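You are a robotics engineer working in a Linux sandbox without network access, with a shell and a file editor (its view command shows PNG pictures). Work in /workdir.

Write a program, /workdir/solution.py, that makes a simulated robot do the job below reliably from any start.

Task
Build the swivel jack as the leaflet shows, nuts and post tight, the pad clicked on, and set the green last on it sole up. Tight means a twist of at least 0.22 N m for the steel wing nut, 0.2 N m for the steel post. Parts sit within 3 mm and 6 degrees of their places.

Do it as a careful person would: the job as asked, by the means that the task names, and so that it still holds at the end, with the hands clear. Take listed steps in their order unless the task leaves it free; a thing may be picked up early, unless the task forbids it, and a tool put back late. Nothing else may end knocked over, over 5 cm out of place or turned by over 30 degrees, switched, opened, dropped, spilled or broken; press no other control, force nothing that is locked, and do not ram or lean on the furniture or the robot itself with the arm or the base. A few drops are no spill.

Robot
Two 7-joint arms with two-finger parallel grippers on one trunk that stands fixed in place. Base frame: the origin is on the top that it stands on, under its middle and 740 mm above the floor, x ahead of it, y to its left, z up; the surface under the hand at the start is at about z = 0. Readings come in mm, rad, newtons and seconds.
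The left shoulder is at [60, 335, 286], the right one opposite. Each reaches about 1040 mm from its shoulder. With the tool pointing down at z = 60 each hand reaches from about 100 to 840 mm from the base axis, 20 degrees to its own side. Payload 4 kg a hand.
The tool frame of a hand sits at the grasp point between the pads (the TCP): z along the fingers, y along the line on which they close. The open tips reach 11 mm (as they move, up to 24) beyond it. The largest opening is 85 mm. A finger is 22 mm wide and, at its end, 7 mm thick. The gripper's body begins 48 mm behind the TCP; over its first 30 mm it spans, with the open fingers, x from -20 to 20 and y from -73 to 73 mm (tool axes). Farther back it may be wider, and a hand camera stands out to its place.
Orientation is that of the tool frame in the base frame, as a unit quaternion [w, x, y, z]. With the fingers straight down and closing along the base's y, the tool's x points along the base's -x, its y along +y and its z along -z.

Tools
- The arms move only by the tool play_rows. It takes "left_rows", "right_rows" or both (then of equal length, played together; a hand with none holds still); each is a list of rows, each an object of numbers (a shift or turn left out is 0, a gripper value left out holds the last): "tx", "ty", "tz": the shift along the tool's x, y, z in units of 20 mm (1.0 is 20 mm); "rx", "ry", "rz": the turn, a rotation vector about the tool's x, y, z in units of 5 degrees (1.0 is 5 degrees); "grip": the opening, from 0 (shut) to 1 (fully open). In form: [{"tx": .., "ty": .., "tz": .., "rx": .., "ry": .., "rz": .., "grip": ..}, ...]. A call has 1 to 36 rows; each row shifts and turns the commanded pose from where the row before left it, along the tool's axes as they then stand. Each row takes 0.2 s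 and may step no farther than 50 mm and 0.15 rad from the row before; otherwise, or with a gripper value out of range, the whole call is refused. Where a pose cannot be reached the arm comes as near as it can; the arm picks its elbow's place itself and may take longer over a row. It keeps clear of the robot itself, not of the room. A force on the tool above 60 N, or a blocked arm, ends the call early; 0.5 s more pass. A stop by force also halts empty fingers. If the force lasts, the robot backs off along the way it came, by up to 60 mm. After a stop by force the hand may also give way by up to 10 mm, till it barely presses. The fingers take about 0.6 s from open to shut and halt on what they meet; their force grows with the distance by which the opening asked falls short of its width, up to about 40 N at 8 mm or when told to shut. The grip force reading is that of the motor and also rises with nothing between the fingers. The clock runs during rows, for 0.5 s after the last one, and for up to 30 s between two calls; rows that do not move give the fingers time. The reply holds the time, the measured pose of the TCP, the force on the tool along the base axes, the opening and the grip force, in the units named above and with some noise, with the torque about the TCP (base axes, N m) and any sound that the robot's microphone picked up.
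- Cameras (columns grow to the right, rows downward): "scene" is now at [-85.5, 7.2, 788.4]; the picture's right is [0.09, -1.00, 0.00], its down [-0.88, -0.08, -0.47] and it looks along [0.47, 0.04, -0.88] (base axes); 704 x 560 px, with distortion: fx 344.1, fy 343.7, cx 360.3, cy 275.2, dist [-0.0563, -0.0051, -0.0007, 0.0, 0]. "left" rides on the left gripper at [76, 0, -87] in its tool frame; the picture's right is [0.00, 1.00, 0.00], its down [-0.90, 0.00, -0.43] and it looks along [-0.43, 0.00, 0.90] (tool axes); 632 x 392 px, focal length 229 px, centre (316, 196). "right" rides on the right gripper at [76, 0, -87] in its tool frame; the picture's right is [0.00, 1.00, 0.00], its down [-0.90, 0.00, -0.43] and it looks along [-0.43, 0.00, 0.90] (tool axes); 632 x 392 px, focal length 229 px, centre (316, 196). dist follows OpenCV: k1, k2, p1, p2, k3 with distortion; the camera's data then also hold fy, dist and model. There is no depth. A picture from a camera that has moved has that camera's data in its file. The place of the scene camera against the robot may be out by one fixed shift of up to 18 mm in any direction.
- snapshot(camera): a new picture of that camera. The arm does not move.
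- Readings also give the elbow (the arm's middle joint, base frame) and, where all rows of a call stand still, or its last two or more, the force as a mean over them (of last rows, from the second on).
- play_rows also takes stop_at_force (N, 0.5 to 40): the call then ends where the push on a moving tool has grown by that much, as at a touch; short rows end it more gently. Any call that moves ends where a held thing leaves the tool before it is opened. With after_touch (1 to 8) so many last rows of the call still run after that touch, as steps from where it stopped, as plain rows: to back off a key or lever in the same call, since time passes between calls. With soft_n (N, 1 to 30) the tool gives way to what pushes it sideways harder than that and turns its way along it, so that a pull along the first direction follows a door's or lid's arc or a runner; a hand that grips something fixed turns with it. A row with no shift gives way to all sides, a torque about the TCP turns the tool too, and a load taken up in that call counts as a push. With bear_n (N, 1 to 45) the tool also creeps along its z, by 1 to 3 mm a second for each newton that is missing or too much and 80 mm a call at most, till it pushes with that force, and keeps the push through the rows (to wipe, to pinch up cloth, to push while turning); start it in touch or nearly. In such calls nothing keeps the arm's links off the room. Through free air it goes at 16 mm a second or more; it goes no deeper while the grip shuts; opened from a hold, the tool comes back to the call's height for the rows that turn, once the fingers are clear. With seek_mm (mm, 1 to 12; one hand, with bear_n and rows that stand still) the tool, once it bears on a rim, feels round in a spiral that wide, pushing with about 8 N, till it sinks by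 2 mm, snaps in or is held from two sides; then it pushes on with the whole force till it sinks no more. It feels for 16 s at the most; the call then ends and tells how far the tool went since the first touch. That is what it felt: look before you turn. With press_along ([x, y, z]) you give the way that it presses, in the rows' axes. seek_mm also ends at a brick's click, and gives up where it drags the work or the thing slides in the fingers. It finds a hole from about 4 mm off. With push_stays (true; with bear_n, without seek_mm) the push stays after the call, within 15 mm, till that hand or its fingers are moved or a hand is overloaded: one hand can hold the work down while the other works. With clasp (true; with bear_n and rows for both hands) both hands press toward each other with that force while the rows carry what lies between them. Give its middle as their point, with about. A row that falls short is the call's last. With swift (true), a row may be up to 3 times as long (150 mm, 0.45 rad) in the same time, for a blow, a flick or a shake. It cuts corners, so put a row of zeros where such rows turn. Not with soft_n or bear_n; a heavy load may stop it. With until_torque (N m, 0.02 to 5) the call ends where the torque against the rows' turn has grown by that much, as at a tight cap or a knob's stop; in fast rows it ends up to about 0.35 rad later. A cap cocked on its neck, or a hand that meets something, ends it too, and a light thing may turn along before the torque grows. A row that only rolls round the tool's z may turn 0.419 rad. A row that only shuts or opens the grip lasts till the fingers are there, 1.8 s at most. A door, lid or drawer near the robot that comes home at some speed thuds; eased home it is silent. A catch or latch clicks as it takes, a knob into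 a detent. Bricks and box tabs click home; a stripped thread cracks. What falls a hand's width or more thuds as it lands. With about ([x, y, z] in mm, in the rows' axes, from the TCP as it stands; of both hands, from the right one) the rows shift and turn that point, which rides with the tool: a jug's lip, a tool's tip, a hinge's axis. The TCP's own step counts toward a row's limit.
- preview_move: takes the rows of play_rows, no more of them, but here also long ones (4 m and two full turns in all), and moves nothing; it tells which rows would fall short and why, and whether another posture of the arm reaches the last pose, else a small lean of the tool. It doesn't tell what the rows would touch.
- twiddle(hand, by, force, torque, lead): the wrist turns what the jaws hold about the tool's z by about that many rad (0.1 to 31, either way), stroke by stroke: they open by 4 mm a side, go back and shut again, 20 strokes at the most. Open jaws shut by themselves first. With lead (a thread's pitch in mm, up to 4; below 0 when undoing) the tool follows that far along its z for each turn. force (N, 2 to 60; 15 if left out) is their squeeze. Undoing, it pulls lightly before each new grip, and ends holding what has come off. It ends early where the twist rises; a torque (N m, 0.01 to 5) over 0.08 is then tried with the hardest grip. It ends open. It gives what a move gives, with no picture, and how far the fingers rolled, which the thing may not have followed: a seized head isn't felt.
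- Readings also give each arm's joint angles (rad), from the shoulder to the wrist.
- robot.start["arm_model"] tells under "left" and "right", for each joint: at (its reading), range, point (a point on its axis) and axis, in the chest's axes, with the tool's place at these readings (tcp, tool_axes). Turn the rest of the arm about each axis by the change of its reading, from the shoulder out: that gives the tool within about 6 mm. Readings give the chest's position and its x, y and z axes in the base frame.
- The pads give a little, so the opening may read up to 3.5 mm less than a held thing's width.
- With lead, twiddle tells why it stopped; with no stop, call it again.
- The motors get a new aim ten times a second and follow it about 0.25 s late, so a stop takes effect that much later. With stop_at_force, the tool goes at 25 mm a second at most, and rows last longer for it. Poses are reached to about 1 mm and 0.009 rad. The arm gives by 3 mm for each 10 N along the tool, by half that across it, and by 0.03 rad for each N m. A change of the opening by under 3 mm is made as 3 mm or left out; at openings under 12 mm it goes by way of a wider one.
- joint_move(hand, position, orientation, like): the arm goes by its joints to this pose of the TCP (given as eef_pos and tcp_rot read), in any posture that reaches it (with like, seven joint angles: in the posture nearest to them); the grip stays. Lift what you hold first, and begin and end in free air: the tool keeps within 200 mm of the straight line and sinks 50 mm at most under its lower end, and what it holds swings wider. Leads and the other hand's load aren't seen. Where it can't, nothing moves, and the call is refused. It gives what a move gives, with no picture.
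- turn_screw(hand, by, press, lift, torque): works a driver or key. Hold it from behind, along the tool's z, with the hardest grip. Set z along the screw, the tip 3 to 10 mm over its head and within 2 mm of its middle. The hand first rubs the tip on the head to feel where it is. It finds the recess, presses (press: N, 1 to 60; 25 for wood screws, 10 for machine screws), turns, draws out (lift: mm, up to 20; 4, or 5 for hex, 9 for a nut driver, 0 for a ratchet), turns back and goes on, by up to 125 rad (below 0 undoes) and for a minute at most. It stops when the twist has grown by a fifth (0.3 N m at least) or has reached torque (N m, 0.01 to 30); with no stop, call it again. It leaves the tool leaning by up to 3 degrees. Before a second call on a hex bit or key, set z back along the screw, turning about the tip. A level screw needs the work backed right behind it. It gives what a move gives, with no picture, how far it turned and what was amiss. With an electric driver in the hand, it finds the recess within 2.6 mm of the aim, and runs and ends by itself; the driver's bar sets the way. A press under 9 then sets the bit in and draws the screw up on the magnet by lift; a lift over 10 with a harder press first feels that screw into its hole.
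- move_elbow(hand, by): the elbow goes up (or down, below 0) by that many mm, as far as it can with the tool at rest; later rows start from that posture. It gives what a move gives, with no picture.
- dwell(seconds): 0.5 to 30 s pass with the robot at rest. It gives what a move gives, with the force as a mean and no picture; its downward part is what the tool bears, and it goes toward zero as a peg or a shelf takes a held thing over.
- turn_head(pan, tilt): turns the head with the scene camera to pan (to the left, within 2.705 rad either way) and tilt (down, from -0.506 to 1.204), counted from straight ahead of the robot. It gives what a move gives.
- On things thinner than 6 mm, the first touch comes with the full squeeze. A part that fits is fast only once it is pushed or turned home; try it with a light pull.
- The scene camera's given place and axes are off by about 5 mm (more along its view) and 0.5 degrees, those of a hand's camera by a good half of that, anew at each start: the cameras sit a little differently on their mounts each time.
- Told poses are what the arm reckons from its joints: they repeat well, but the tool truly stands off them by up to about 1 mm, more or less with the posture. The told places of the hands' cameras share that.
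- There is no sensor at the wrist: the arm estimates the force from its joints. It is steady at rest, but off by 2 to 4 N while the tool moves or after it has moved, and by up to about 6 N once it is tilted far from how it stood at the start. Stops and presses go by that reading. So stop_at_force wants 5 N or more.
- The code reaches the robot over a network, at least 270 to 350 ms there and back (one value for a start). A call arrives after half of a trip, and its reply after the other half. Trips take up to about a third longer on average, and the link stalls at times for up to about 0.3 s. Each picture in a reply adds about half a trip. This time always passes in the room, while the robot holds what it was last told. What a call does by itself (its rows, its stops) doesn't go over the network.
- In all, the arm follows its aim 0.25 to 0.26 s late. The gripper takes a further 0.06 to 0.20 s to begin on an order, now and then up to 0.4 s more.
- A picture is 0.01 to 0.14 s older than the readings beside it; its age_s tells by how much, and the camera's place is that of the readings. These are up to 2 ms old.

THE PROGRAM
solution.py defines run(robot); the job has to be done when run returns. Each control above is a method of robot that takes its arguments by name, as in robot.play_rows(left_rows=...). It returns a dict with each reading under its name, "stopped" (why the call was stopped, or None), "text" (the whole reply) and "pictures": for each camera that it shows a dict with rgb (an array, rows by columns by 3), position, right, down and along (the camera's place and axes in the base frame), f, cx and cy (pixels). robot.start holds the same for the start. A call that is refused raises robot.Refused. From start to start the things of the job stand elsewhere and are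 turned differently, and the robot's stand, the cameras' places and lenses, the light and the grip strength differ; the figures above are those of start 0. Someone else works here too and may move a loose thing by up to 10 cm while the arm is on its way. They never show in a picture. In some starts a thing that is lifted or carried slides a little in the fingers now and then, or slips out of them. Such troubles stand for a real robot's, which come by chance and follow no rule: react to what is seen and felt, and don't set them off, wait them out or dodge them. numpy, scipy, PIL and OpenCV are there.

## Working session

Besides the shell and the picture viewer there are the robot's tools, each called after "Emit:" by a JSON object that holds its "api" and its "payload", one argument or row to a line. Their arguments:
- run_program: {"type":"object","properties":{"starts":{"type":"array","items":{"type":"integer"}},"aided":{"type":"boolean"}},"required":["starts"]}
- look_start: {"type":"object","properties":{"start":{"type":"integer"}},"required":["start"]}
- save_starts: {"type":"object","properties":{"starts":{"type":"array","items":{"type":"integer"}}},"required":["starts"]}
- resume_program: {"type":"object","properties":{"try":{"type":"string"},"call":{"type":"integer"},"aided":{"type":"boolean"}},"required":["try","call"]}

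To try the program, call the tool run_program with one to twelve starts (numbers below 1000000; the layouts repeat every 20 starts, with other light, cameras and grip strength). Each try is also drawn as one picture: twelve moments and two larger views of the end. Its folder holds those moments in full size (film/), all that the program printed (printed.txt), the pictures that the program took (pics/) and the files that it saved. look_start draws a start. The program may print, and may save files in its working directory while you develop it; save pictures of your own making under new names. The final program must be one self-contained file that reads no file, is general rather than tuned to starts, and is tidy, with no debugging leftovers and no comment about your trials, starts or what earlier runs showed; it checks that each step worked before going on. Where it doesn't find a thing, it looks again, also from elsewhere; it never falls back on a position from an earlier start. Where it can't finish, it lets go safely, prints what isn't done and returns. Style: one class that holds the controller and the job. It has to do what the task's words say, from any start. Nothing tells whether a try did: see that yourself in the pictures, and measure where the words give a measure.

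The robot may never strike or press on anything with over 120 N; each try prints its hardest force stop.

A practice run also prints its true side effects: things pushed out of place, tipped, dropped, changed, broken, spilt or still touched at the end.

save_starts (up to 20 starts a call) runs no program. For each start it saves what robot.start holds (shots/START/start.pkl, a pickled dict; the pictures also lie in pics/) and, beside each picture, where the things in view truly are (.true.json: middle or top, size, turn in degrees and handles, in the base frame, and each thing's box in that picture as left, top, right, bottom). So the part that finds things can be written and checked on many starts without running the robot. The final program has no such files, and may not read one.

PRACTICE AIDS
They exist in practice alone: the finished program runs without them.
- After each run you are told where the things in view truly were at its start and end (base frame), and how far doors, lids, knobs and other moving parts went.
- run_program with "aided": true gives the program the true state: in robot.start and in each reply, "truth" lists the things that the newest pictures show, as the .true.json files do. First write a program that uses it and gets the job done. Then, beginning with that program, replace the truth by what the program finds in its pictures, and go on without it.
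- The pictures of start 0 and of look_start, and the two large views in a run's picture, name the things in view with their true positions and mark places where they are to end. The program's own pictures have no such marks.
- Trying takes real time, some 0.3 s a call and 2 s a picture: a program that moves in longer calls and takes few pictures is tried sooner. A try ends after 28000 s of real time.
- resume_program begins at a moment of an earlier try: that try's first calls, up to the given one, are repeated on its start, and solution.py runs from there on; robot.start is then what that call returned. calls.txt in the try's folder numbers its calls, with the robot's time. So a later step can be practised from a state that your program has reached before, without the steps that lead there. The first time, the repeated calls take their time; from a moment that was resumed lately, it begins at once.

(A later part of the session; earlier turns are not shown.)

View /workdir/view/a.png

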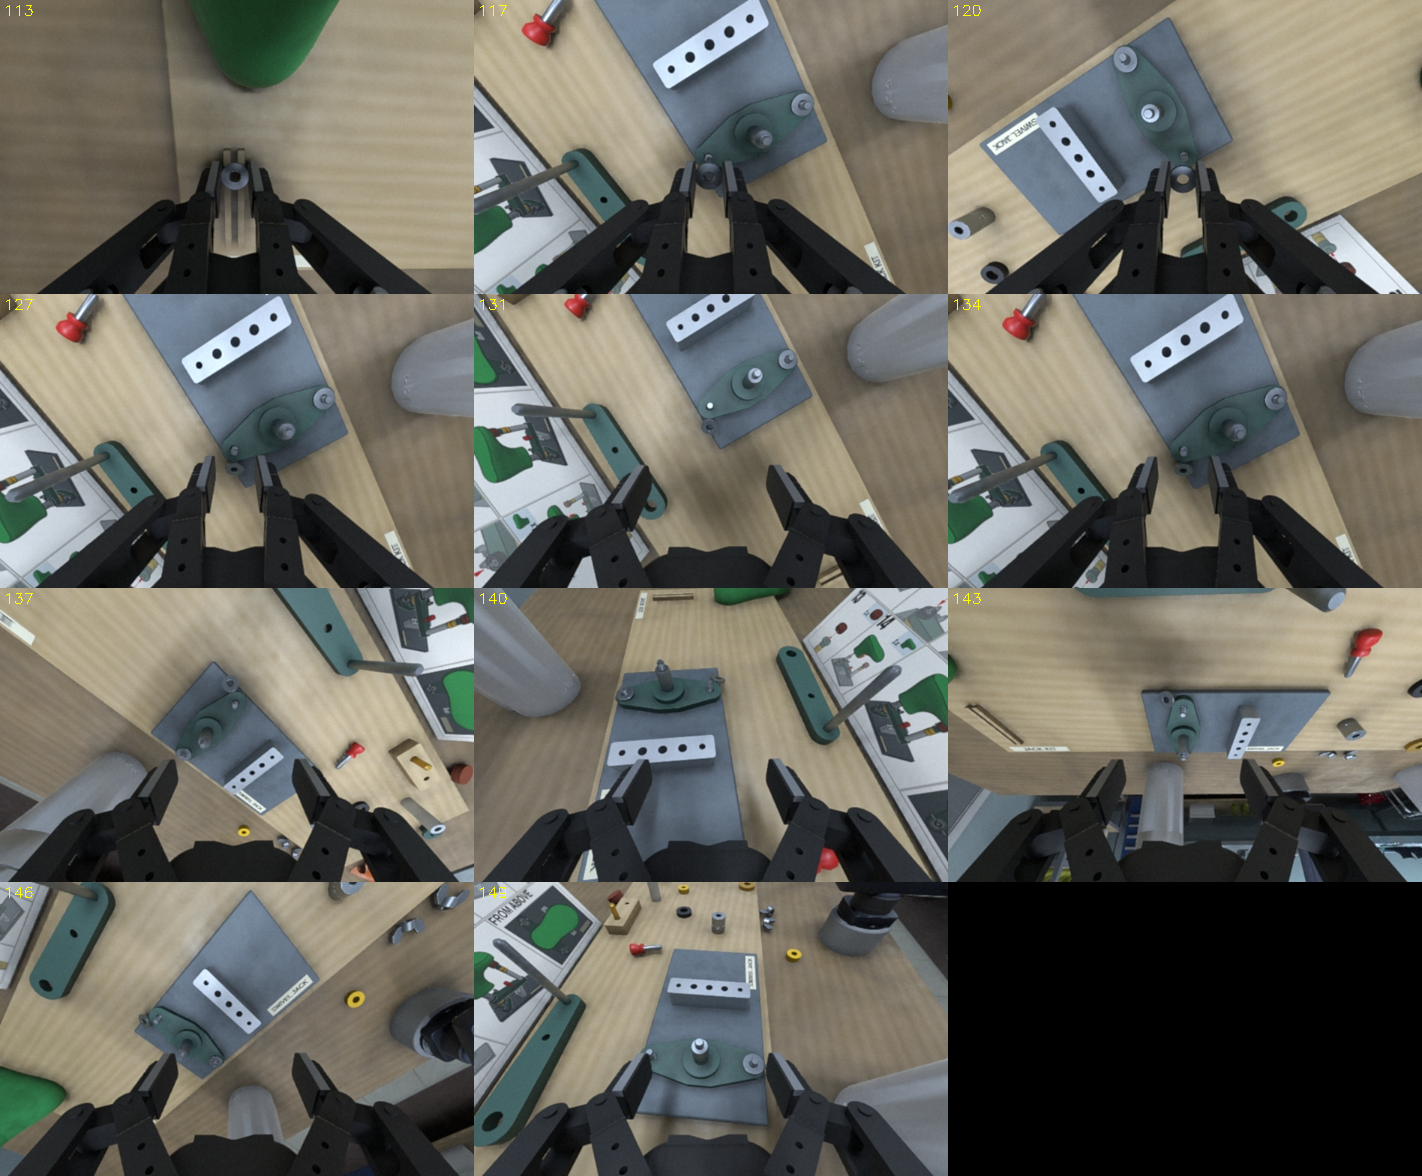

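```bash
cd /workdir && wc -l src/*.py && cat src/i_put.py
```

```text
   182 src/a_geo.py
   161 src/b_kit.py
   151 src/c_vis.py
   130 src/d_find.py
   199 src/e_arm.py
   386 src/g_class.py
   312 src/h_job.py
   712 src/i_put.py
   127 src/k_build.py
     4 src/z_run.py
  2364 total
    def descend(self, hand, goal, opening):
        """Comes straight down to the goal with the fingers at that opening, unless they meet something."""
        start = self.aimed[hand]
        above, near = drawn_up(goal, start[2, 3] - goal[2, 3] - 5), drawn_up(goal, 40)
        way = between(start, above, 5, 4) + between(above, near, 5) + between(near, goal, 5)
        self.follow(hand, way, opening, stop_at_force=9)

    def press_wings(self, hand, nut):
        """Tips a wing nut from its hub, on which it would roll over in the grip, onto both of its wings."""
        T = self.aliases(nut)[0]
        outward = unit(T[:3, 2] * (1, 1, 0))
        spot = apply(T, (0, 1.8, 17)) + 11 * outward + finger_tip(22) * UP
        ends = [shifted(pointing_down(heading(outward) + turn), spot) for turn in (0, 180)]
        for end in sorted(ends, key=lambda end: abs(winding(hand, end))):
            over, near, touch = (shifted(end, z * UP - 4 * outward) for z in (45, 14, 5))
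            if self.fits_at(hand, end, 22, self.obstacles(nut)) and self.travel(hand, over, [end], 22):
                self.follow(hand, between(self.aimed[hand], near, 5) + between(near, touch, 2) + between(touch, end, 2),
                            stop_at_force=9)
                self.rise(hand, 40, 10)
                nut.T, nut.views = T, []
                return True
        return False

    def take(self, thing, plan):
        """Grips the thing as planned, looks how it sits in the fingers and lifts it. False if they do not find it."""
        hand = plan.hand
        self.descend(hand, plan.at, plan.opening)
        if self.height_over(hand, plan.at) < 3:
            slip = apply(inverse(self.tool(hand)), plan.at[:3, 3]) * (1, 0, 1)
            self.set_opening(hand, 0)
            if abs(self.width(hand) + 1 - plan.width) < thing.shape.creep:
                view, tool, planned = self.look(hand), self.tool(hand), shifted(inverse(plan.grip), slip)
                seen = inverse(tool) @ fit(thing.shape, tool @ planned, [view], (1.5, 1, 0.3, 0.2, 1, 0.3),
                                           (6, 4, 3, 2, 2), axes=tool[:3, :3])
                if plan.pinpointed and (np.array(gap(seen, planned)) < (2.5, 4)).all():
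                    seen = shifted(planned, (0, (seen - planned)[1, 3], 0))
                thing.grip = plan.grip
                self.note_held(hand, thing, seen, view)
                self.lift(hand, 40)
                return self.holding(hand)
            self.set_opening(hand, plan.opening)
        self.shun(hand, plan.at)
        self.rise(hand, 60)
        return False

    def note_held(self, hand, thing, in_hand, view):
        thing.hand, thing.in_hand, thing.width, self.held[hand] = hand, in_hand, self.width(hand), thing
        thing.seems = self.seeming(hand, in_hand, view, (5, 4, 3, 2, 2))[1]

    def gripping(self, hand):
        thing = self.held[hand]
        return thing is not None and abs(self.width(hand) - thing.width) < thing.shape.creep

    def holding(self, hand):
        """Whether the hand still holds its thing as it took it. One that has fallen is forgotten, to be found anew."""
        thing = self.held[hand]
        if thing and not self.gripping(hand):
            self.set_opening(hand, 0)
            if self.width(hand) < 2:
                thing.T, thing.hand, self.held[hand] = self.tool(hand) @ thing.in_hand, None, None
                self.forget(thing)
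        return self.gripping(hand)

    def carried(self):
        return [(thing.shape, self.tool(hand) @ thing.in_hand) for hand, thing in self.held.items() if thing]

    def seeming(self, hand, start, view, reaches):
        """The edge support and the pose in the hand that best fits the view, if the thing is free to slide."""
        shape, tool = self.held[hand].shape, self.tool(hand)
        T = fit(shape, tool @ start, [view], (5, 1, 5, 0.2, 8, 0.3), reaches, axes=tool[:3, :3])
        return edge_support(shape, T, [view]), inverse(tool) @ T

    def regard(self, hand, view):
        """Follows the held thing if the view shows that it has slid in the fingers since it was last seen."""
        thing, down = self.held[hand], -self.tool(hand)[2, :3]
        support, seems = self.seeming(hand, thing.seems, view, (3, 2, 2))
        rivals = [self.seeming(hand, shifted(thing.seems, sunk * down), view, (14, 10, 7, 5, 4, 3, 2, 2))
                  for sunk in (0, 10, 20, 30)]
        rival, elsewhere = max(rivals, key=lambda pair: pair[0])
        if rival > 0.05 + 1.2 * support:
            seems = elsewhere
        before, after = (apply(T, thing.shape.corners) for T in (thing.seems, seems))
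        if np.linalg.norm(np.cross(unit(before - CAMERA), after - before), axis=1).mean() > 0.9:
            thing.in_hand, thing.seems = seems @ inverse(thing.seems) @ thing.in_hand, seems

    def move_bed(self, T):
        self.bed.T = T
        for thing in self.things:
            if thing.built and thing is not self.bed:
                thing.T = T @ thing.on_bed

    def refit_bed(self, view):
        """Measures the bed again in a new view. False if it is not there."""
        others = self.obstacles(self.bed) + self.carried()
        level = pose((*self.bed.T[:2, 3], BED_LEVEL), (0, 0, heading(self.bed.T[:3, 0])))
        T = fit(BED, level, [view], (1.5, 1.5, 0.3, 0.01, 0.01, 0.3), (5, 3, 2, 2), others)
        if edge_support(BED, T, [view], others) < 0.3:
            far = fit(BED, level, [view], (15, 15, 0.3, 0.01, 0.01, 10), (24, 18, 12, 8, 5, 3, 2, 2), others)
            T = max((T, far), key=lambda T: edge_support(BED, T, [view], others) - 0.06 * (T is far))
        self.move_bed(T)
        return edge_support(BED, T, [view], others) > 0.2

    def refit(self, view, thing):
        """Measures a built part again where it sits on the bed. The swivel arm swings, a little even when locked."""
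        def swung(turns, doubt):
            poses = [twisted(T, 0, turn * UP, apply(self.bed.T, (SPINDLE, 0, 0))) for turn in turns]
            return max([T, *poses], key=lambda S: edge_support(shape, S, [view], others) + doubt * (S is T))

        if thing is self.bed:
            return
        shape, others, T = thing.shape, self.in_front_of(thing), self.bed.T @ thing.on_bed
        if thing.name == "swivel arm" and edge_support(shape, T, [view], others) < 0.2:
            T = swung(range(-60, 61), 0.08)
        if thing.name in SWINGING:
            T = swung(np.arange(-2.4, 2.5, 0.4), 0.05)
        thing.T = fit(shape, T, [view], (0.4, 0.4, 0.02, 0.01, 0.01, 0.5), (3, 2, 2), others)
        thing.on_bed = inverse(self.bed.T) @ thing.T

    def in_front_of(self, thing):
        return self.carried() + (self.obstacles(thing) if self.knows(thing) else [])

    def find_bed_again(self, hand):
        view = self.look_at(hand, self.bed.T[:3, 3], distance=330)
        T = self.find_bed(view) if view and not self.refit_bed(view) else None
        if T is not None:
            self.move_bed(T @ spin(180 * (gap(T, self.bed.T)[1] > 90)))

    def sight(self, hand, place, goal):
        """Measures the held thing and what it goes onto with the hand's own camera. False if the bed has moved off."""
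        view, base = self.look(hand), place.on
        self.regard(hand, view)
        if not self.refit_bed(view):
            self.find_bed_again(hand)
            return False
        self.refit(view, base)
        if place.fine and slant_of(goal) < 15:
            forward = unit(self.tool(hand)[:3, 0] * (1, 1, 0))
            T, share = self.pinpoint(hand, base.shape, base.T, view, lambda: self.in_front_of(base))
            base.T = shifted(T, -(share @ forward) * forward)
        return True

    def aim(self, hand, place, seat):
        """Looks at the held thing over its place. Returns the tool's pose that seats it, or None."""
        thing = self.held[hand]
        goal = seat @ inverse(thing.in_hand)
        over = self.hover(hand, goal, place.entry + 36)
        if not self.travel(hand, over, [goal, *rolled(goal, place.sweep, 60)]) or not self.holding(hand):
            return None
        if not place.on:
            return goal
        if not place.sight(hand, place, goal) or not self.holding(hand):
            return None
        exact = place.seats()[0]
        turn = yaw_between(exact, self.tool(hand) @ thing.in_hand)
        if place.keyed:
            turn = place.keyed * round(turn / place.keyed)
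        return pose(exact[:3, 3], (spin(turn) @ exact)[:3, :3]) @ inverse(thing.in_hand)

    def lower(self, hand, goal, entry, end, force):
        """Lowers the held thing until the tool is `end` above the goal or meets something."""
        if not self.glide(hand, shifted(goal, (entry + 3) * UP), 12):
            off = 0.5 * (goal - self.tool(hand))[:3, 3] * (1, 1, 0)
            inside, last = (shifted(goal, off + z * UP) for z in (max(entry - 4, end), end))
            self.follow(hand, between(self.aimed[hand], inside, 1.2) + between(inside, last, 5), stop_at_force=force)

    def height_over(self, hand, goal):
        return self.tool(hand)[2, 3] - goal[2, 3]

    def press(self, hand, force, aside=None, **options):
        """Pushes straight down with that force, on the spot or while moving aside."""
        start = self.aimed[hand]
        way = [start] * 3 if aside is None else between(start, shifted(start, aside), 2.5)
        return self.follow(hand, way, bear_n=force, press_along=(-start[2, :3]).tolist(), **options)

    def slide_in(self, hand, place, goal):
        """Slides the held thing onto its shaft or into its hole, feeling for it if need be."""
        self.lower(hand, goal, place.entry, -0.7, 9)
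        nearly = min(place.nearly, place.entry / 2)
        for width in (4, 6):
            if self.height_over(hand, goal) > nearly and self.holding(hand):
                self.rise(hand, 2)
                self.press(hand, 14, seek_mm=width)
        return self.height_over(hand, goal) < nearly and self.holding(hand)

    def ease_on(self, hand, place, goal):
        """Lowers a long thing onto its pin without feeling for it, since a push would swing it round in the fingers."""
        self.lower(hand, goal, place.entry, -0.7, 8)
        return self.height_over(hand, goal) < place.nearly and self.holding(hand)

    def start_in(self, hand, place, goal):
        """Starts the held thing in its hole or on its stud, from where it slides down by itself.

        Where it meets the rim it is lifted and tried a little aside, mostly along the camera's line of sight.
        """
        axes, sunk = spin(heading(goal[:3, 1]))[:3, [1, 0]], place.entry - 5
        for aside in [(x, 0) for x in (0, 1.6, -1.6, 3.2, -3.2)] + [*product((0.8, -0.8), (1.4, -1.4)), (0, 0)]:
            spot = shifted(goal, axes @ aside)
            self.lower(hand, spot, place.entry, place.drop, 6)
            if not self.holding(hand):
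                break
            if self.height_over(hand, spot) < sunk:
                return True
            sunk = max(sunk, self.height_over(hand, spot) - 2.5)
            self.rise(hand, place.entry + 6 - (self.aimed[hand] - spot)[2, 3])
        return False

    def set_down(self, hand, place, goal):
        self.lower(hand, goal, place.drop + 2, -0.7 if finger_under(goal) else max(-0.5, place.drop - 2), 12)
        return self.holding(hand)

    def holds_fast(self, hand):
        """Whether the held thing withstands a light pull."""
        start = self.tool(hand)
        for _ in range(5):
            if self.force(hand)[2] > -7 and self.height_over(hand, start) < 3.5:
                self.rise(hand, 2)
        fast = self.force(hand)[2] <= -7 and self.holding(hand)
        self.rise(hand, GIVE * self.force(hand)[2] - self.height_over(hand, start))
        return fast

    def twist(self, hand):
        """The torque that the fingers were holding, found by opening them."""
        before = self.reading[hand + "_moment"][2]
        self.set_opening(hand, self.held[hand].width + 8)
        return before - self.reading[hand + "_moment"][2]

    def stroke(self, hand):
        """How far the tool can roll on from here, if it is then to roll back by half a turn; 0 if not at all."""
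        start = self.aimed[hand]
        return next((angle for angle in (180, 165, 195, 150, 210, 120, 90, 60) if self.in_reach(
            hand, [start, *rolled(start, angle, 45), *rolled(start @ spin(angle), -180, 45)])), 0)

    def regrip(self, hand, thread):
        """Opens, rolls back by half a turn and grips again. Returns how far the next stroke can go, if at all."""
        start = pose(thread.at, upright(self.aimed[hand])[:3, :3])
        if self.follow(hand, [self.aimed[hand], start, *rolled(start, -180)], self.held[hand].width + 8):
            return 0
        self.raise_elbow(hand, 130)
        if np.linalg.norm(self.tool(hand)[:3, 3] - thread.at) > 1.8:
            self.aimed[hand] = self.tool(hand)
            self.glide(hand, pose(thread.at, self.aimed[hand][:3, :3]))
        self.set_opening(hand, 0)
        return self.stroke(hand)

    def wind(self, hand, thread, angle, step, **options):
        """Turns the gripped thing clockwise along its thread. Returns the part of the angle that is left."""
        first = self.tool(hand)
        self.follow(hand, rolled(self.aimed[hand], angle, step), **options)
        done = (90 - yaw_between(first, self.tool(hand))) % 360 - 90
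        thread.depth -= LEAD * done / 360
        if done > 140:
            thread.at[:2] += 0.4 * ((first + self.tool(hand))[:2, 3] / 2 - thread.at[:2])
        return angle - done

    def screw_on(self, hand, place, goal):
        """Starts the held thing on its thread, unless it is on it already, and tightens it."""
        thing, angle = self.held[hand], place.sweep
        hold = thing.shape.holds[0]
        thing.grip = pose((hold.frame[2, 3] - hold.depth + finger_tip(hold.width)) * UP, thing.grip[:3, :3])
        thread = Record(at=(goal @ thing.in_hand)[:3, 3] + (thing.grip[2, 3] + place.drop) * UP, depth=0)
        if self.height_over(hand, goal) > place.entry + 10:
            self.lower(hand, goal, place.entry, 0, 7)
        else:
            angle = self.stroke(hand)
            if self.holds_fast(hand):
                return self.tighten(hand, thread, angle)
        for _ in range(3):
            if not (angle and self.holding(hand) and self.height_over(hand, goal) < place.entry + 4):
                break
            turning = rolled(self.aimed[hand] @ thing.in_hand, -angle, 10)
            self.follow(hand, [T @ inverse(thing.in_hand) for T in turning], bear_n=5)
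            thread.depth = self.height_over(hand, goal)
            if self.gripping(hand) and self.holds_fast(hand):
                return self.tighten(hand, thread, 0)
< truncated lines 287-470 >
...f, hand, thing, place):
        """Looks for the thing anywhere on the shaft or thread of its place. Returns its pose, or None."""
        shape, landing = thing.shape, self.landing(hand, thing, place, thing.grip, thing.width, self.tool(hand))
        self.make_way(hand)
        if not landing or not self.travel(hand, self.hover(hand, landing[1] @ thing.grip, place.entry + 40),
                                          opening=thing.width + 18):
            return None
        view = self.look(hand)
        self.refit_bed(view)
        place.on.T = self.bed.T @ getattr(place.on, "on_bed", np.eye(4))
        others, yaws = self.obstacles(), range(0, place.keyed or shape.period or 1, 360 if place.keyed else 10)
        poses = [shifted(place.seats()[0] @ spin(yaw), z * UP) for yaw in yaws for z in range(0, place.entry + 3, 2)]
        poses = sorted(poses, key=lambda T: -edge_support(shape, T, [view], others))[:4]
        poses = [fit(shape, T, [view], (0.5, 0.5, 1.5, 3, 3, 5), (3, 2, 2), others) for T in poses]
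        T = max(poses, key=lambda T: edge_support(shape, T, [view], others))
        return T if edge_support(shape, T, [view], others) > 0.24 and shows_colour(shape, T, view) else None

    def rescue(self, hand, thing, place):
        """Goes on with a thing that has left the fingers over its place and has stayed on its shaft or thread."""
        for _ in range(3):
            if self.held[hand] or np.linalg.norm((thing.T - place.seats()[0])[:2, 3]) > 25:
                break
            self.forget(thing)
            T = self.perch(hand, thing, place)
            if T is None:
                break
            self.things.append(thing)
            seat = place.seats()[0]
            thing.T, height = T, T[2, 3] - seat[2, 3]
            seats = [seat @ spin(yaw_between(seat, T) + yaw) for yaw in range(0, 360, thing.shape.period or 15)]
            if height < max(3, place.drop - 3) and not place.sweep:
                if place.finish(thing, hand, seats[0]):
                    return True
                continue
            rise, others = max(height, place.drop) * UP, self.obstacles(thing)
            goal = min((seat @ thing.grip for seat in seats), key=lambda goal: (
                not self.fits_at(hand, shifted(goal, rise), thing.width + 18, others),
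                abs(winding(hand, goal) - place.sweep / 2) + 30 * strain_at(hand, goal)))
            at = shifted(goal, rise)
            if self.go(hand, shifted(at, 40 * UP), [at]) and not self.glide(hand, at, 5, stop_at_force=9):
                self.set_opening(hand, 0)
                if abs(self.width(hand) - thing.width) < 4:
                    self.note_held(hand, thing, inverse(thing.grip), self.look(hand))
                    if self.complete(hand, place, goal):
                        return True
                    continue
            self.set_opening(hand, thing.width + 18)
            self.rise(hand, 50)
        if thing.hand is None:
            self.forget(thing)
        return False

    def put_down(self, hand):
        """Sets what the hand holds, if anything, on a free spot of the board, about as it hangs in the hand."""
        askew, thing = not self.holding(hand), self.held[hand]
        if thing is None:
            return
        self.make_way(hand)
        shape, erect = thing.shape, upright(self.tool(hand)) @ thing.in_hand
        rests = [self.levelled(shape, T) for T in (self.tool(hand) @ thing.in_hand, erect)]
        T = next((T for T in rests if slant_of(T @ inverse(thing.in_hand)) < 60), erect)
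        if askew:  # it may hang a good deal lower than it was gripped
            self.rise(hand, 30)
            thing.in_hand = inverse(self.tool(hand)) @ T
        for spot, turn in product(self.free_spots(thing), (0, yaw_between(T, thing.T))):
            seat = self.settled(shape, pose(spot) @ spin(turn) @ pose(turn=T[:3, :3]) @ pose(-shape.middle))
            goal = seat @ inverse(thing.in_hand)
            if clearance(shape, shifted(seat, 3 * UP), self.obstacles(), 1) > 0 and self.travel(
                    hand, self.hover(hand, goal, 25), [goal]):
                break
            if thing.hand is None:
                return
        lowest = apply(self.tool(hand) @ thing.in_hand, thing.shape.corners)[:, 2].min()
        self.glide(hand, shifted(self.aimed[hand], -(lowest + 30 * askew) * UP), 4, stop_at_force=7)
        self.let_go(hand, 60)

    def pinches(self, thing):
        """Ways to close the fingers on the thing's body just anyhow, as (cost, hand, the tool's pose, width)."""
        points, body = apply(thing.T, thing.shape.skin), apply(thing.T, thing.shape.solids[0].corners.mean(0))
        for yaw, lean, aside in product(range(0, 360, 15), (0, 12, -12, 28, -28), (0, 7, -7)):
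            T = shifted(pointing_down(yaw, lean), body) @ pose((aside, 0, -17))
            local = apply(inverse(T), points)
            sides = np.percentile(local[np.abs(local[:, 0]) < 13, 1], (0, 100))
            T, width = T @ pose((0, sides.mean(), 0)), np.ptp(sides)
            if width < FULLY_OPEN - 10:
                tips = apply(T, box((-11, 11), (-width / 2 - 12, 0, width / 2 + 12), (finger_tip(0.7 * width),)))
                lift = (self.floor_under(tips, 1) + 0.5 - tips[:, 2]).max()
                depth = body[2] + 3.5 - apply(T, (-aside, 0, finger_tip(width)))[2] - lift
                for hand in HANDS if depth > 1 else ():
                    at = shifted(T, lift * UP)
                    cost = width / 6 + 20 / depth + abs(lean) / 20 + abs(aside) / 8 + overwound(hand, at)
                    cost += strain_at(hand, at, shifted(at, 60 * UP)) + 2 * self.wariness(hand, at)
                    yield cost, hand, at, width

    def shift(self, thing):
        """Takes a thing that no proper grip serves from whichever side has room, and lays it on a free spot."""
        options = ((hand, at, width) for cost, hand, at, width in sorted(self.pinches(thing), key=lambda way: way[0])
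                   if cost < np.inf and self.fits_at(hand, at, width + 10, self.obstacles()))
        for hand, at, width in islice(options, 8):
            self.make_way(hand)
            self.shun(hand, at)
            if self.travel(hand, self.hover(hand, at, 50), [at], width + 10):
                self.descend(hand, at, width + 10)
                self.set_opening(hand, 0)
                if self.width(hand) > 2.5:
                    self.note_held(hand, thing, inverse(self.tool(hand)) @ thing.T, self.look(hand))
                else:
                    self.empty.append(apply(thing.T, thing.shape.middle))
                self.lift(hand, 40)
                self.put_down(hand)
                return
        self.draw_out(thing)

    def touches(self, thing):
        """Ways to draw the thing aside under the shut fingertips, as (cost, hand, the tool's pose, the direction)."""
        points, others = apply(thing.T, thing.shape.skin), self.obstacles(thing)
        top = np.r_[apply(thing.T, thing.shape.middle)[:2], points[:, 2].max()]
        for way in heading(self.bed.T[:3, 0]) + np.arange(0, 360, 45):
            ahead, aside = spin(way)[:3, :2].T
            if any(clearance(thing.shape, shifted(thing.T, far * ahead + 3 * UP), others, 1) < -1.5
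                   for far in (10, 20, 35)):
                continue
            for yaw, lean, share in product(range(0, 360, 90), (0, 20, 40, 55), (-0.5, 0.1, 0.75)):
                T = pose(turn=lean * aside) @ pointing_down(way + yaw)
                tips = apply(T, box((-11, 11), (-7, 7), (finger_tip(0),)))
                edge = tips[np.argsort(tips @ (UP + ahead / 10))[:2]].mean(0)
                at = shifted(T, top + share * ((points - top) @ ahead).max() * ahead - edge)
                for hand in HANDS:
                    cost = 2 * share + lean / 20 + overwound(hand, at) + 2 * self.wariness(hand, at)
                    yield cost + strain_at(hand, at, shifted(at, 60 * UP)), hand, at, ahead

    def draw_out(self, thing):
        """Bears on a thing that lies in a corner and slides it toward the open."""
        options = ((hand, at, ahead) for cost, hand, at, ahead in sorted(self.touches(thing), key=lambda way: way[0])
                   if cost < np.inf and all(self.fits_at(hand, shifted(at, far * ahead), 0, self.obstacles(thing))
                                            for far in (0, 12, 24, 35)))
        felt = False
        for hand, at, ahead in islice(options, 8):
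            self.make_way(hand)
            self.shun(hand, at)
            if self.travel(hand, self.hover(hand, at, 50), [at, shifted(at, 35 * ahead)], 0):
                self.descend(hand, at, 0)
                self.press(hand, 8)
                if self.height_over(hand, at) > -0.6 * np.ptp(apply(thing.T, thing.shape.corners)[:, 2]):
                    self.press(hand, 8, 35 * ahead)
                    felt = True
                self.rise(hand, 70, 10)
                break
        if not felt:
            self.empty.append(apply(thing.T, thing.shape.middle))

    # ------------------------------------------------------------ places

    def place(self, seats, **more):
        """Where a part can go, and how it is put there.

        keyed: the turn between seats that are alike; 0 if any turn will do.
        entry, drop, nearly: the heights over its seat at which it first touches, is let go, and counts as down.
        slant, sweep: how far the tool may lean, and must be able to roll.
        fine: it has to be measured from two sides.
        """
        usual = dict(on=None, keyed=0, entry=0, drop=0, nearly=4.5, slant=51, sweep=0, fine=False, tries=3,
                     sight=self.sight, fix=self.slide_in, finish=self.seated)
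        return Record(seats=seats, **{**usual, **more})

    def place_on(self, base, x, y, z, entry, offset=np.eye(4), **more):
        """A place over a point of a built part, z above the bed's underside, reached `entry` below first touch."""
        def seats():
            return [pose((*apply(base.T, (x, y, 0))[:2], self.bed.T[2, 3] + z), self.bed.T[:3, :3]) @ offset]
        return self.place(seats, on=base, entry=entry, **more)

    def thread_tip(self, base, *at):
        T = base.T @ pose(at)
        return Record(name="thread", shape=THREAD_TIP, T=T, on_bed=inverse(self.bed.T) @ T)

    def free_spots(self, thing):
        """A few spots on the board with room around them for the thing and a hand, and last its own."""
        shape, others, apart, needed = thing.shape, self.obstacles(thing)[2:], [], thing.shape.radius + 12
        spots = [apply(self.bed.T, (x, y, 0)) for x in range(-330, 331, 30) for y in range(-45, 166, 30)]
        spots = [(min(np.linalg.norm((apply(T, other.skin) - spot)[:, :2], axis=1).min() for other, T in others), spot)
                 for spot in spots if np.allclose(self.floor_under(spot + turned((needed, 0))), BOARD_TOP, atol=2)]
        spots.sort(key=lambda pair: np.linalg.norm(pair[1][:2] - (380, 0)) / 12 - min(pair[0], shape.radius + 55))
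        for room, spot in spots:
            if len(apart) < 4 and room > needed and all(np.linalg.norm(spot - other) > 80 for other in apart):
                apart.append(spot)
        return [*apart, apply(thing.T, shape.middle)]

    def leading_to(self, place, thing, poses):
        """Those of the poses from which the thing could be taken to the place with little trouble."""
        actual, rated = thing.T, []
        for T in poses:
            thing.T = T
            rated += [(plan.cost, T) for plan in islice(self.plans(thing, place), 1)]
        thing.T = actual
        slack = 4 if thing.shape.edge_holds else 1.5  # a hand that lies low finds room at few of them
        return [T for cost, T in rated if cost < min(cost for cost, _ in rated) + slack]

    def resting_places(self, thing, place):
        """Places on the board from which the thing is easier to take: standing, about to tip upright, or lying."""
        shape, spots, now = thing.shape, self.free_spots(thing), self.aliases(thing)[0]
        hinge, fallen = spin(heading(-now[2, :3]) * bool(shape.period))[:3, 1], tilt_of(now) > 45

        def laid(turn, span, onward):
            poses = [self.settled(shape, pose(spot, (0, 0, yaw)) @ turn @ pose(-shape.middle))
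                     for yaw in range(0, span, 45 if span * len(spots) > 900 else 30) for spot in spots]
            even = [T for T in poses if np.ptp([self.floor_under(apply(T, shape.skin), rim) for rim in (-5, 10)]) < 1]
            return self.leading_to(onward, thing, even or poses)
        standing = laid(np.eye(4), shape.period or 1, place) if shape.leans else []
        for lean in shape.leans[:None if fallen else 1] if standing else ():
            seats = [self.settled(shape, T @ pose(turn=lean * hinge)) for T in standing]
            leaning = dict(drop=3, slant=67) if lean else {}
            place = self.place(seats.copy, keyed=shape.period, fix=self.set_down, **leaning)
            yield place
        if fallen:
            level = pose(turn=LYING) if tilt_of(now) > 150 else self.levelled(shape, now)
            seats = laid(spin(-heading(level[:3, 2])) @ pose(turn=level[:3, :3]), 360, place)
            if seats:
                yield self.place(seats.copy, keyed=360, drop=2, fix=self.set_down)

    def fetch(self, name, place):
        """Picks up a part of that name in a grip that suits the place, by way of the board if no one grip serves."""
        stuck, misses = False, 0
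        for attempt in range(16):
            for hand in HANDS:
                self.put_down(hand)
            if misses == 3:  # another part may have been taken for it
                self.take_stock([view for hand in HANDS for view in self.look_around(hand, -3 * attempt)])
                misses = 0
            thing = self.loose(name)
            for target in chain([place], self.resting_places(thing, place)):
                plan = self.approach(thing, target)
                if plan or not self.knows(thing):
                    break
            if plan and self.take(thing, plan):
                if target is place:
                    return thing, plan
                self.deliver(plan.hand, plan.seat, target)
                stuck, misses = False, 0
            else:
                misses += 1
                if self.knows(thing) and thing.hand is None:
                    if stuck:
                        self.shift(thing)
                    self.forget(thing)
                    stuck = not stuck
        raise RuntimeError(f"the {name} could not be picked up")

    def fit_part(self, name, place):
        """Fetches a part of that name and puts it in its place."""
        for _ in range(5):
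            thing, plan = self.fetch(name, place)
            if self.deliver(plan.hand, plan.seat, place) or self.rescue(plan.hand, thing, place):
                return thing
        raise RuntimeError(f"the {name} could not be put in its place")
```

```bash
cd /workdir && cat src/h_job.py
```

```text
    def survey(self):
        """Finds the bed, calibrates both hand cameras on it and notes where the parts lie."""
        T = self.find_bed(self.view_of("scene", self.robot.start["pictures"]["scene"]))
        for hand, y in product(HANDS, (100, 300, -100)):
            if T is None:
                self.make_way(hand)
                view = self.look_at(hand, (300, y, 20), distance=380)
                T = self.find_bed(view) if view else None
        if T is None:
            raise RuntimeError("the bed plate was not found")
        self.set_out(T)
        views = []
        for hand in ("right", "left"):
            seen = self.look_around(hand)
            if len(seen) < 3:
                raise RuntimeError(f"the {hand} hand does not get over the bed plate")
            starts = [T] + [place for place in map(self.find_bed, seen[-3:]) if place is not None]
            starts.append(part_way(starts[-1], starts[min(1, len(starts) - 1)], 0.5))
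            T = max((calibrate(BED, start, seen) for start in starts), key=lambda fitted: fitted.support).T
            self.mount[hand] = calibrate(BED, T, seen).mount
            if edge_support(BED, T, seen) < 0.25:
                raise RuntimeError(f"the {hand} camera does not see the bed plate clearly")
            self.set_out(T)
            views += seen
        self.take_stock(views)

    def look_around(self, hand, aside=0):
        """Views of this hand's half of the bench, the last three of them from over the bed."""
        side, nearest = (1, -130) if hand == "right" else (-1, -30)
        lookouts = [(260, 150, 0, 300), (380, 110, -70, 300), (340, nearest + 50, -55, 300), (260, nearest, 0, 300),
                    (20, 0, 85, 250), (0, 20 - 70 * side, 0, 280), (0, 0, -85, 250)]
        self.make_way(hand)
        views = [self.look_at(hand, apply(self.bed.T, (side * (x + aside), y, 0)),
                              [180 + side * yaw + turn for turn in (0, -25, 25)], distance)
                 for x, y, yaw, distance in lookouts]
        return [view for view in views if view]

    def take_stock(self, views):
        """Sorts out afresh which loose part is which, and makes sure of the tall ones that a hand could run into."""
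        self.things = self.built()
        for view in views:
            mark_plates(view, self.things)
        self.spot(self.missing(), views)
        for name in ("last", "swivel arm", "sleeve", "spindle foot"):
            if name in self.missing():
                self.search(name)

    def known(self, name):
        found = [thing for thing in self.things if thing.name == name and not thing.built]
        return max(found, key=lambda thing: thing.score, default=None)

    def search(self, name):
        """Looks for such a part where one was lost, then all over, and closely at whatever is a little like it."""
        def all_round(points):
            return list(product(points, (FROM_ABOVE, FROM_BEFORE, FROM_BEHIND)))

        views, hints, jack = [], self.lost[name][:2], apply(self.bed.T, (30, 0, 10))
        grid = [apply(self.bed.T, (x, y, 0)) for x in (300, 100, -120, -330, 480, -500) for y in (170, 20, -140)]
        if hints:
            grid.sort(key=lambda spot: np.linalg.norm(spot - hints[0]))
        spots = all_round([*hints, jack, jack]) + [(spot, FROM_ABOVE) for spot in grid]
        while spots and not self.known(name):
            spot, leans = spots.pop(0)
            hand, yaws = "left" if spot[1] > 150 else "right", np.roll([225, 135, 180], -len(views) - len(views) // 3)
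            self.make_way(hand)
            view = self.look_at(hand, spot, [*yaws, 265, 95], 230 + KINDS[name].radius, leans)
            if view:
                mark_plates(view, self.built())
                views.append(view)
                self.spot(self.missing(), views[-3:])
                for score, _, T in self.candidates([name], [view], self.obstacles())[:1]:
                    at, view.promise = apply(T, KINDS[name].middle), score
                    if score > KINDS[name].least / 2 and all(np.linalg.norm(at - hint) > 70 for hint in hints):
                        hints.append(at)
                        spots = all_round([at]) + spots
        return views

    def loose(self, name):
        """A loose part of that name. If none is seen clearly, whatever is most like it is laid on the open board."""
        for _ in range(4):
            views = self.search(name)
            if self.known(name):
                return self.known(name)
            for chosen in (views[:9], sorted(views, key=lambda view: view.promise)[-1:]):
                if self.lost[name] and not self.known(name):
                    self.spot([name], chosen, 0.3)
            doubtful = self.known(name)
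            if doubtful is None:
                break
            self.shift(doubtful)
            self.forget(doubtful)
        raise RuntimeError(f"the {name} was not found")

    def knows(self, thing):
        return any(thing is other for other in self.things)

    def forget(self, thing):
        """Strikes the thing off the known ones, and notes where to begin the search for it."""
        self.things = [other for other in self.things if other is not thing]
        at = np.r_[apply(thing.T, thing.shape.middle)[:2], 15]
        self.lost[thing.name] = [at, *(spot for spot in self.lost[thing.name] if np.linalg.norm(spot - at) > 70)]

    def confirm(self, thing, view):
        """Measures a loose thing again with a new view. False if it is no longer there."""
        shape, others, views = thing.shape, self.obstacles(thing), [view, *thing.views[:2]]
        T = fit(shape, thing.T, [view], (3, 3, 0.5, 1, 1, 5), (6, 4, 3, 2), others)
        score, T = self.measure(shape, T, views, others)
        if score < 0.3:
            score, T = self.measure(shape, T, views, others, True)
        fresh = self.likeness(shape, T, [view], others)
        if fresh < 0.35 and shape.radius < 40:  # it may have rolled since the earlier views
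            pixel = project(view, apply(T, shape.body))[0]
            for start in self.guesses(shape, view, evidence_of(view, shape.colour, others), pixel):
                rival, place = self.measure(shape, start, [view], others)
                if rival > max(1.35 * fresh, shape.least):
                    score, fresh, T, views = rival, rival / 1.35, place, [view]
        outlined = edge_support(shape, T, [view], others) > 0.27 and shows_colour(shape, T, view)
        if fresh < 0.7 * shape.least and not outlined:
            return False
        thing.T, thing.score, thing.views = T, max(score, 0.01), views
        return True

    def review(self, view, target):
        """Checks the target and the loose things around it in a new view, and finds again those that have moved.

        A bystander that is neither confirmed nor found elsewhere stays an obstacle, with a score of 0.
        """
        mark_plates(view, self.built())
        around = [thing for thing in self.things if not thing.built and thing.hand is None and thing is not target
                  and gap(thing.T, target.T)[0] < 110 + thing.shape.radius
                  and unhidden(view, apply(thing.T, thing.shape.skin[::7]), self.obstacles(thing)).mean() > 0.8]
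        for thing in around:
            if not self.confirm(thing, view):
                thing.score = 0.0
        if not self.confirm(target, view):
            self.forget(target)
        self.spot(self.missing(), [view])

    def tell_sides(self, hand, thing, view):
        """Turns the thing's pose round if its holes show that it lies the other way."""
        shape, T = thing.shape, thing.T
        middle, yaw = apply(T, shape.middle), heading(T[:3, 2])
        if not shape.period and abs(T[2, 2]) < 0.5:
            start = self.aimed[hand]
            view = self.look_at(hand, middle, [yaw + turn for turn in (0, 180, 30, -30, 150, 210)], 170, (25, -55))
            self.travel(hand, start)
        if view:
            twin = self.settled(shape, twisted(T, 0, T[:3, :3] @ shape.twin, middle))
            fits = [[fit(shape, S @ pose((0, y, 0)), [view], (2, 2, 0.5, 1, 1, 3), (4, 3, 2)) for y in (0, -4, 4)]
                    for S in (T, twin)]
            own, other = (max(edge_support(shape, S, [view], (), True) for S in poses) for poses in fits)
            thing.T = twin if other > 1.2 * own else T

    # ------------------------------------------------------------ choosing a grip

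    def aliases(self, thing):
        """The poses that describe the thing for a grip: a round one with its x downhill, a lying nut on both wings."""
        shape, poses = thing.shape, [thing.T]
        if shape.reversible:
            poses.append(thing.T @ pose(2 * shape.middle * UP, UPSIDE_DOWN))
            poses = [T for T in poses if T[2, 2] > -0.3]
        if not shape.period and tilt_of(poses[0]) > 175:
            return [poses[0] @ spin(yaw) for yaw in range(0, 360, 30)]
        if not shape.period:
            return [T @ spin(heading(-T[2, :3]) if tilt_of(T) > 1 else -heading(T[:3, 0])) for T in poses]
        if thing.name == "wing nut" and tilt_of(thing.T) > 60:
            T, rim = thing.T, pose((0, -8.2, 9.8))
            T = shifted(T, 8 * T[2, 0] * T[:3, 0] * (1, 1, 0)) @ spin(heading(T[2, :3]) - 90)
            return [T @ rim @ pose(turn=(max(0, 119 - tilt_of(T)), 0, 0)) @ inverse(rim)]
        return poses

    def grips(self, thing, place):
        """Ways to hold the thing clear of its floor and its seat, as (cost, its pose, the tool in its frame, width)."""
        shape, seat = thing.shape, place.seats()[0]
        bottom = apply(seat, shape.corners)[:, 2].min() - place.drop
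        holds = [(hold, bottom + 2) for hold in shape.holds]
        holds += [(hold, bottom - 4) for hold in shape.edge_holds if place.fix == self.set_down]
        for T, (hold, under) in product(self.aliases(thing), holds):
            line, later, tip = T @ hold.frame, seat @ hold.frame, finger_tip(hold.width)
            lying, thin = 60 < tilt_of(line) < 150, hold.length < 5
            tips = box((-11, 11), np.outer((-1, 1), (hold.width / 2, hold.width / 2 + 15)).ravel(), (tip,))
            for yaw, lean, offset in product(range(0, 360, hold.step), LEANS, (0, 6, -6) if thin else (0, 5, -5)):
                grip = pointing_down(yaw, lean) @ pose((offset, 0, (15 if lying else hold.depth) - tip))
                slant, seat_slant = slant_of(line @ grip), slant_of(later @ grip)
                if slant > (hold.slant if lying else 57) or seat_slant > place.slant or offset and (lying or not lean):
                    continue
                if lying:  # the fingers' lowest corner goes under the middle of the line
                    corner = apply(grip, tips[apply(line @ grip, tips)[:, 2].argmin()])
                    grip = shifted(grip, -corner[2] * min(1, slant / 30) * UP)
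                for where, floor in ((later, under), (line, None)):
                    points = apply(where @ grip, tips)
                    floor = self.floor_under(points, 1) + 1 - 0.7 * thin if floor is None else floor
                    way = unit(where[2, :3] - where[2, :3] @ grip[:3, 1] * grip[:3, 1])
                    grip = shifted(grip, way * max(0, *floor - points[:, 2]) / max(0.3, where[2, :3] @ way))
                along = apply(inverse(grip), np.outer(np.linspace(-0.5, 0.5, 21), hold.length * UP))
                held = ((np.abs(along[:, 0]) < 10) & (along[:, 2] < tip)).mean() * hold.length
                if held > 2.2:
                    cost = (seat_slant / 30) ** 2 + (slant / 40) ** 2 + 5 / held + abs(offset) / 25
                    cost += 3 * thin / max(0.5, tip - along[10, 2])
                    cost += 6 * abs((line @ grip)[2, 1]) * lying + 2 * (hold is not shape.holds[0])
                    yield cost, T, hold.frame @ grip, hold.width

    def shun(self, hand, T):
        self.shunned.append((hand, T))

    def wariness(self, hand, T):
        """A cost for poses like those at which this hand has failed before, or with the wrist where it was then."""
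        return sum(1.2 * (np.array(gap(T, failed)) < (25, 20)).all()
                   + 0.7 * (np.linalg.norm(wrist_of(T) - wrist_of(failed)) < 40)
                   for other, failed in self.shunned if other == hand)

    def fits_at(self, hand, T, opening, others, rises=(0, 12, 30, 55)):
        """Whether the open hand comes down to T without touching anything."""
        return all(clearance(hand_shape(opening), drawn_up(T, rise), others, 3) > 0.6 for rise in rises)

    def landing(self, hand, thing, place, grip, width, start):
        """The best of the place's seats for this grip, as (cost, the thing's pose there), or None."""
        options, others = [], self.obstacles(thing)
        for seat, yaw in product(place.seats(), range(0, 360, place.keyed or 15)):
            seat = pose(seat[:3, 3], (spin(yaw) @ seat)[:3, :3])
            T = shifted(seat @ grip, place.drop * UP)
            cost = strain_at(hand, T, shifted(T, (place.entry + 40) * UP), *rolled(T, place.sweep, 120))
            cost += abs(winding(hand, T) - place.sweep / 2) / 30 if place.sweep else overwound(hand, T)
            cost += abs(unwound(hand, start, T)) / 200
            options += [(cost + self.wariness(hand, T), seat, T)] * int(cost < 5)
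        for cost, seat, T in sorted(options, key=lambda option: option[0]):
            if self.fits_at(hand, T, width + 7, others) and clearance(
                    thing.shape, shifted(seat, (place.entry + 2) * UP), others, 3) > -1 and all(
                    clearance(hand_shape(width), shifted(S, 30 * UP), self.fixtures[:1], 30) > 18
                    for S in (T, *rolled(T, place.sweep, 45))):
                return cost, seat
        return None

    def plans(self, thing, place):
        """Grips with which one hand can both take the thing and put it in its place, the best first."""
        options, others, landings, ready = [], self.obstacles(thing), {}, []
        for (cost, T, grip, width), hand in product(self.grips(thing, place), HANDS):
            at = T @ grip
            cost += abs(unwound(hand, self.tool(hand), at)) / 200 + gap(self.tool(hand), at)[0] / 500
            options.append((cost + overwound(hand, at) + crosswise(hand, at), hand, T, grip, width))
        for cost, hand, T, grip, width in sorted(options, key=lambda option: option[0]):
            while ready and ready[0].cost < cost + 0.3:
                yield ready.pop(0)
            at = T @ grip
            cost += strain_at(hand, at, shifted(at, 60 * UP)) + self.wariness(hand, at)
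            key = hand, *(grip if place.keyed else grip[2]).round(2).ravel()
            if cost == np.inf or landings.get(key, True) is None:
                continue
            spare = next((spare for spare in (18, 11, 6) if self.fits_at(
                hand, at, min(width + spare, FULLY_OPEN), [*others, (thing.shape, T)])), None)
            if spare is not None and self.fits_at(hand, at, width + 2, others, (0.8,)):
                landings[key] = self.landing(hand, thing, place, grip, width, at)
                if landings[key] is not None:
                    ready.append(Record(cost=cost + landings[key][0] + (18 - spare) / 10, hand=hand, at=at, grip=grip,
                                        width=width, opening=width + spare, seat=landings[key][1]))
                    ready.sort(key=lambda plan: plan.cost)
        yield from ready

    # ------------------------------------------------------------ picking up and putting in

    def hover(self, hand, T, least):
        """T raised by at least that much, and until the hand is well clear of everything."""
        poses = [shifted(T, rise * UP) for rise in least + np.arange(0, 121, 10)]
        return max(poses, key=lambda T: min(12, round(self.room(hand, T, 13) / 2) * 2))

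    def rehearsed(self, plan, place):
        """Whether the arm, as it now stands, can go on to the grip and from there to the seat."""
        goal = plan.seat @ plan.grip
        over = shifted(goal, (place.entry + 40) * UP)
        return self.in_reach(plan.hand, [self.aimed[plan.hand], plan.at, *course(
            plan.hand, self.aimed[plan.hand], over, over[2, 3], pace=(90, 30)), goal, *rolled(goal, place.sweep, 60)])

    def approach(self, thing, place):
        """Brings a hand over the thing and measures it from there. Returns the plan, or None if there is none."""
        from_above = False
        for _ in range(8):
            plan = next(self.plans(thing, place), None)
            if plan is None:
                return None
            hand, view = plan.hand, None
            self.make_way(hand)
            if slant_of(plan.at) > 25 and not from_above:
                yaw = yaw_between(pointing_down(0), upright(plan.at))
                view = self.look_at(hand, apply(thing.T, thing.shape.middle), [yaw, yaw + 40, yaw - 40], 190, (0, -15))
            elif self.travel(hand, self.hover(hand, plan.at, 65), [plan.at], FULLY_OPEN):
                view = self.look(hand)
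            else:
                self.shun(hand, plan.at)
            from_above = True
            if view is not None:
                self.review(view, thing)
                if not self.knows(thing):
                    return None
                if thing.shape.twin:
                    self.tell_sides(hand, thing, view)
                if thing.name == "wing nut" and 60 < tilt_of(thing.T) < 110:
                    if not self.press_wings(hand, thing):
                        return None
                    continue
                now = self.tool(hand)
                plan = next((plan for plan in islice(self.plans(thing, place), 6) if plan.hand == hand
                             and gap(plan.at, now)[1] < 13 and np.hypot(*(plan.at - now)[:2, 3]) < 15), None)
                if plan and self.rehearsed(plan, place):
                    plan.pinpointed = place.fine and slant_of(plan.at) < 15
                    if plan.pinpointed:
                        T, share = self.pinpoint(hand, thing.shape, thing.T, view, lambda: self.obstacles(thing))
                        plan.at = shifted(plan.at, (T - thing.T)[:3, 3] - share)
                    return plan
                if plan:
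                    self.shun(hand, plan.seat @ plan.grip)
        return None
```

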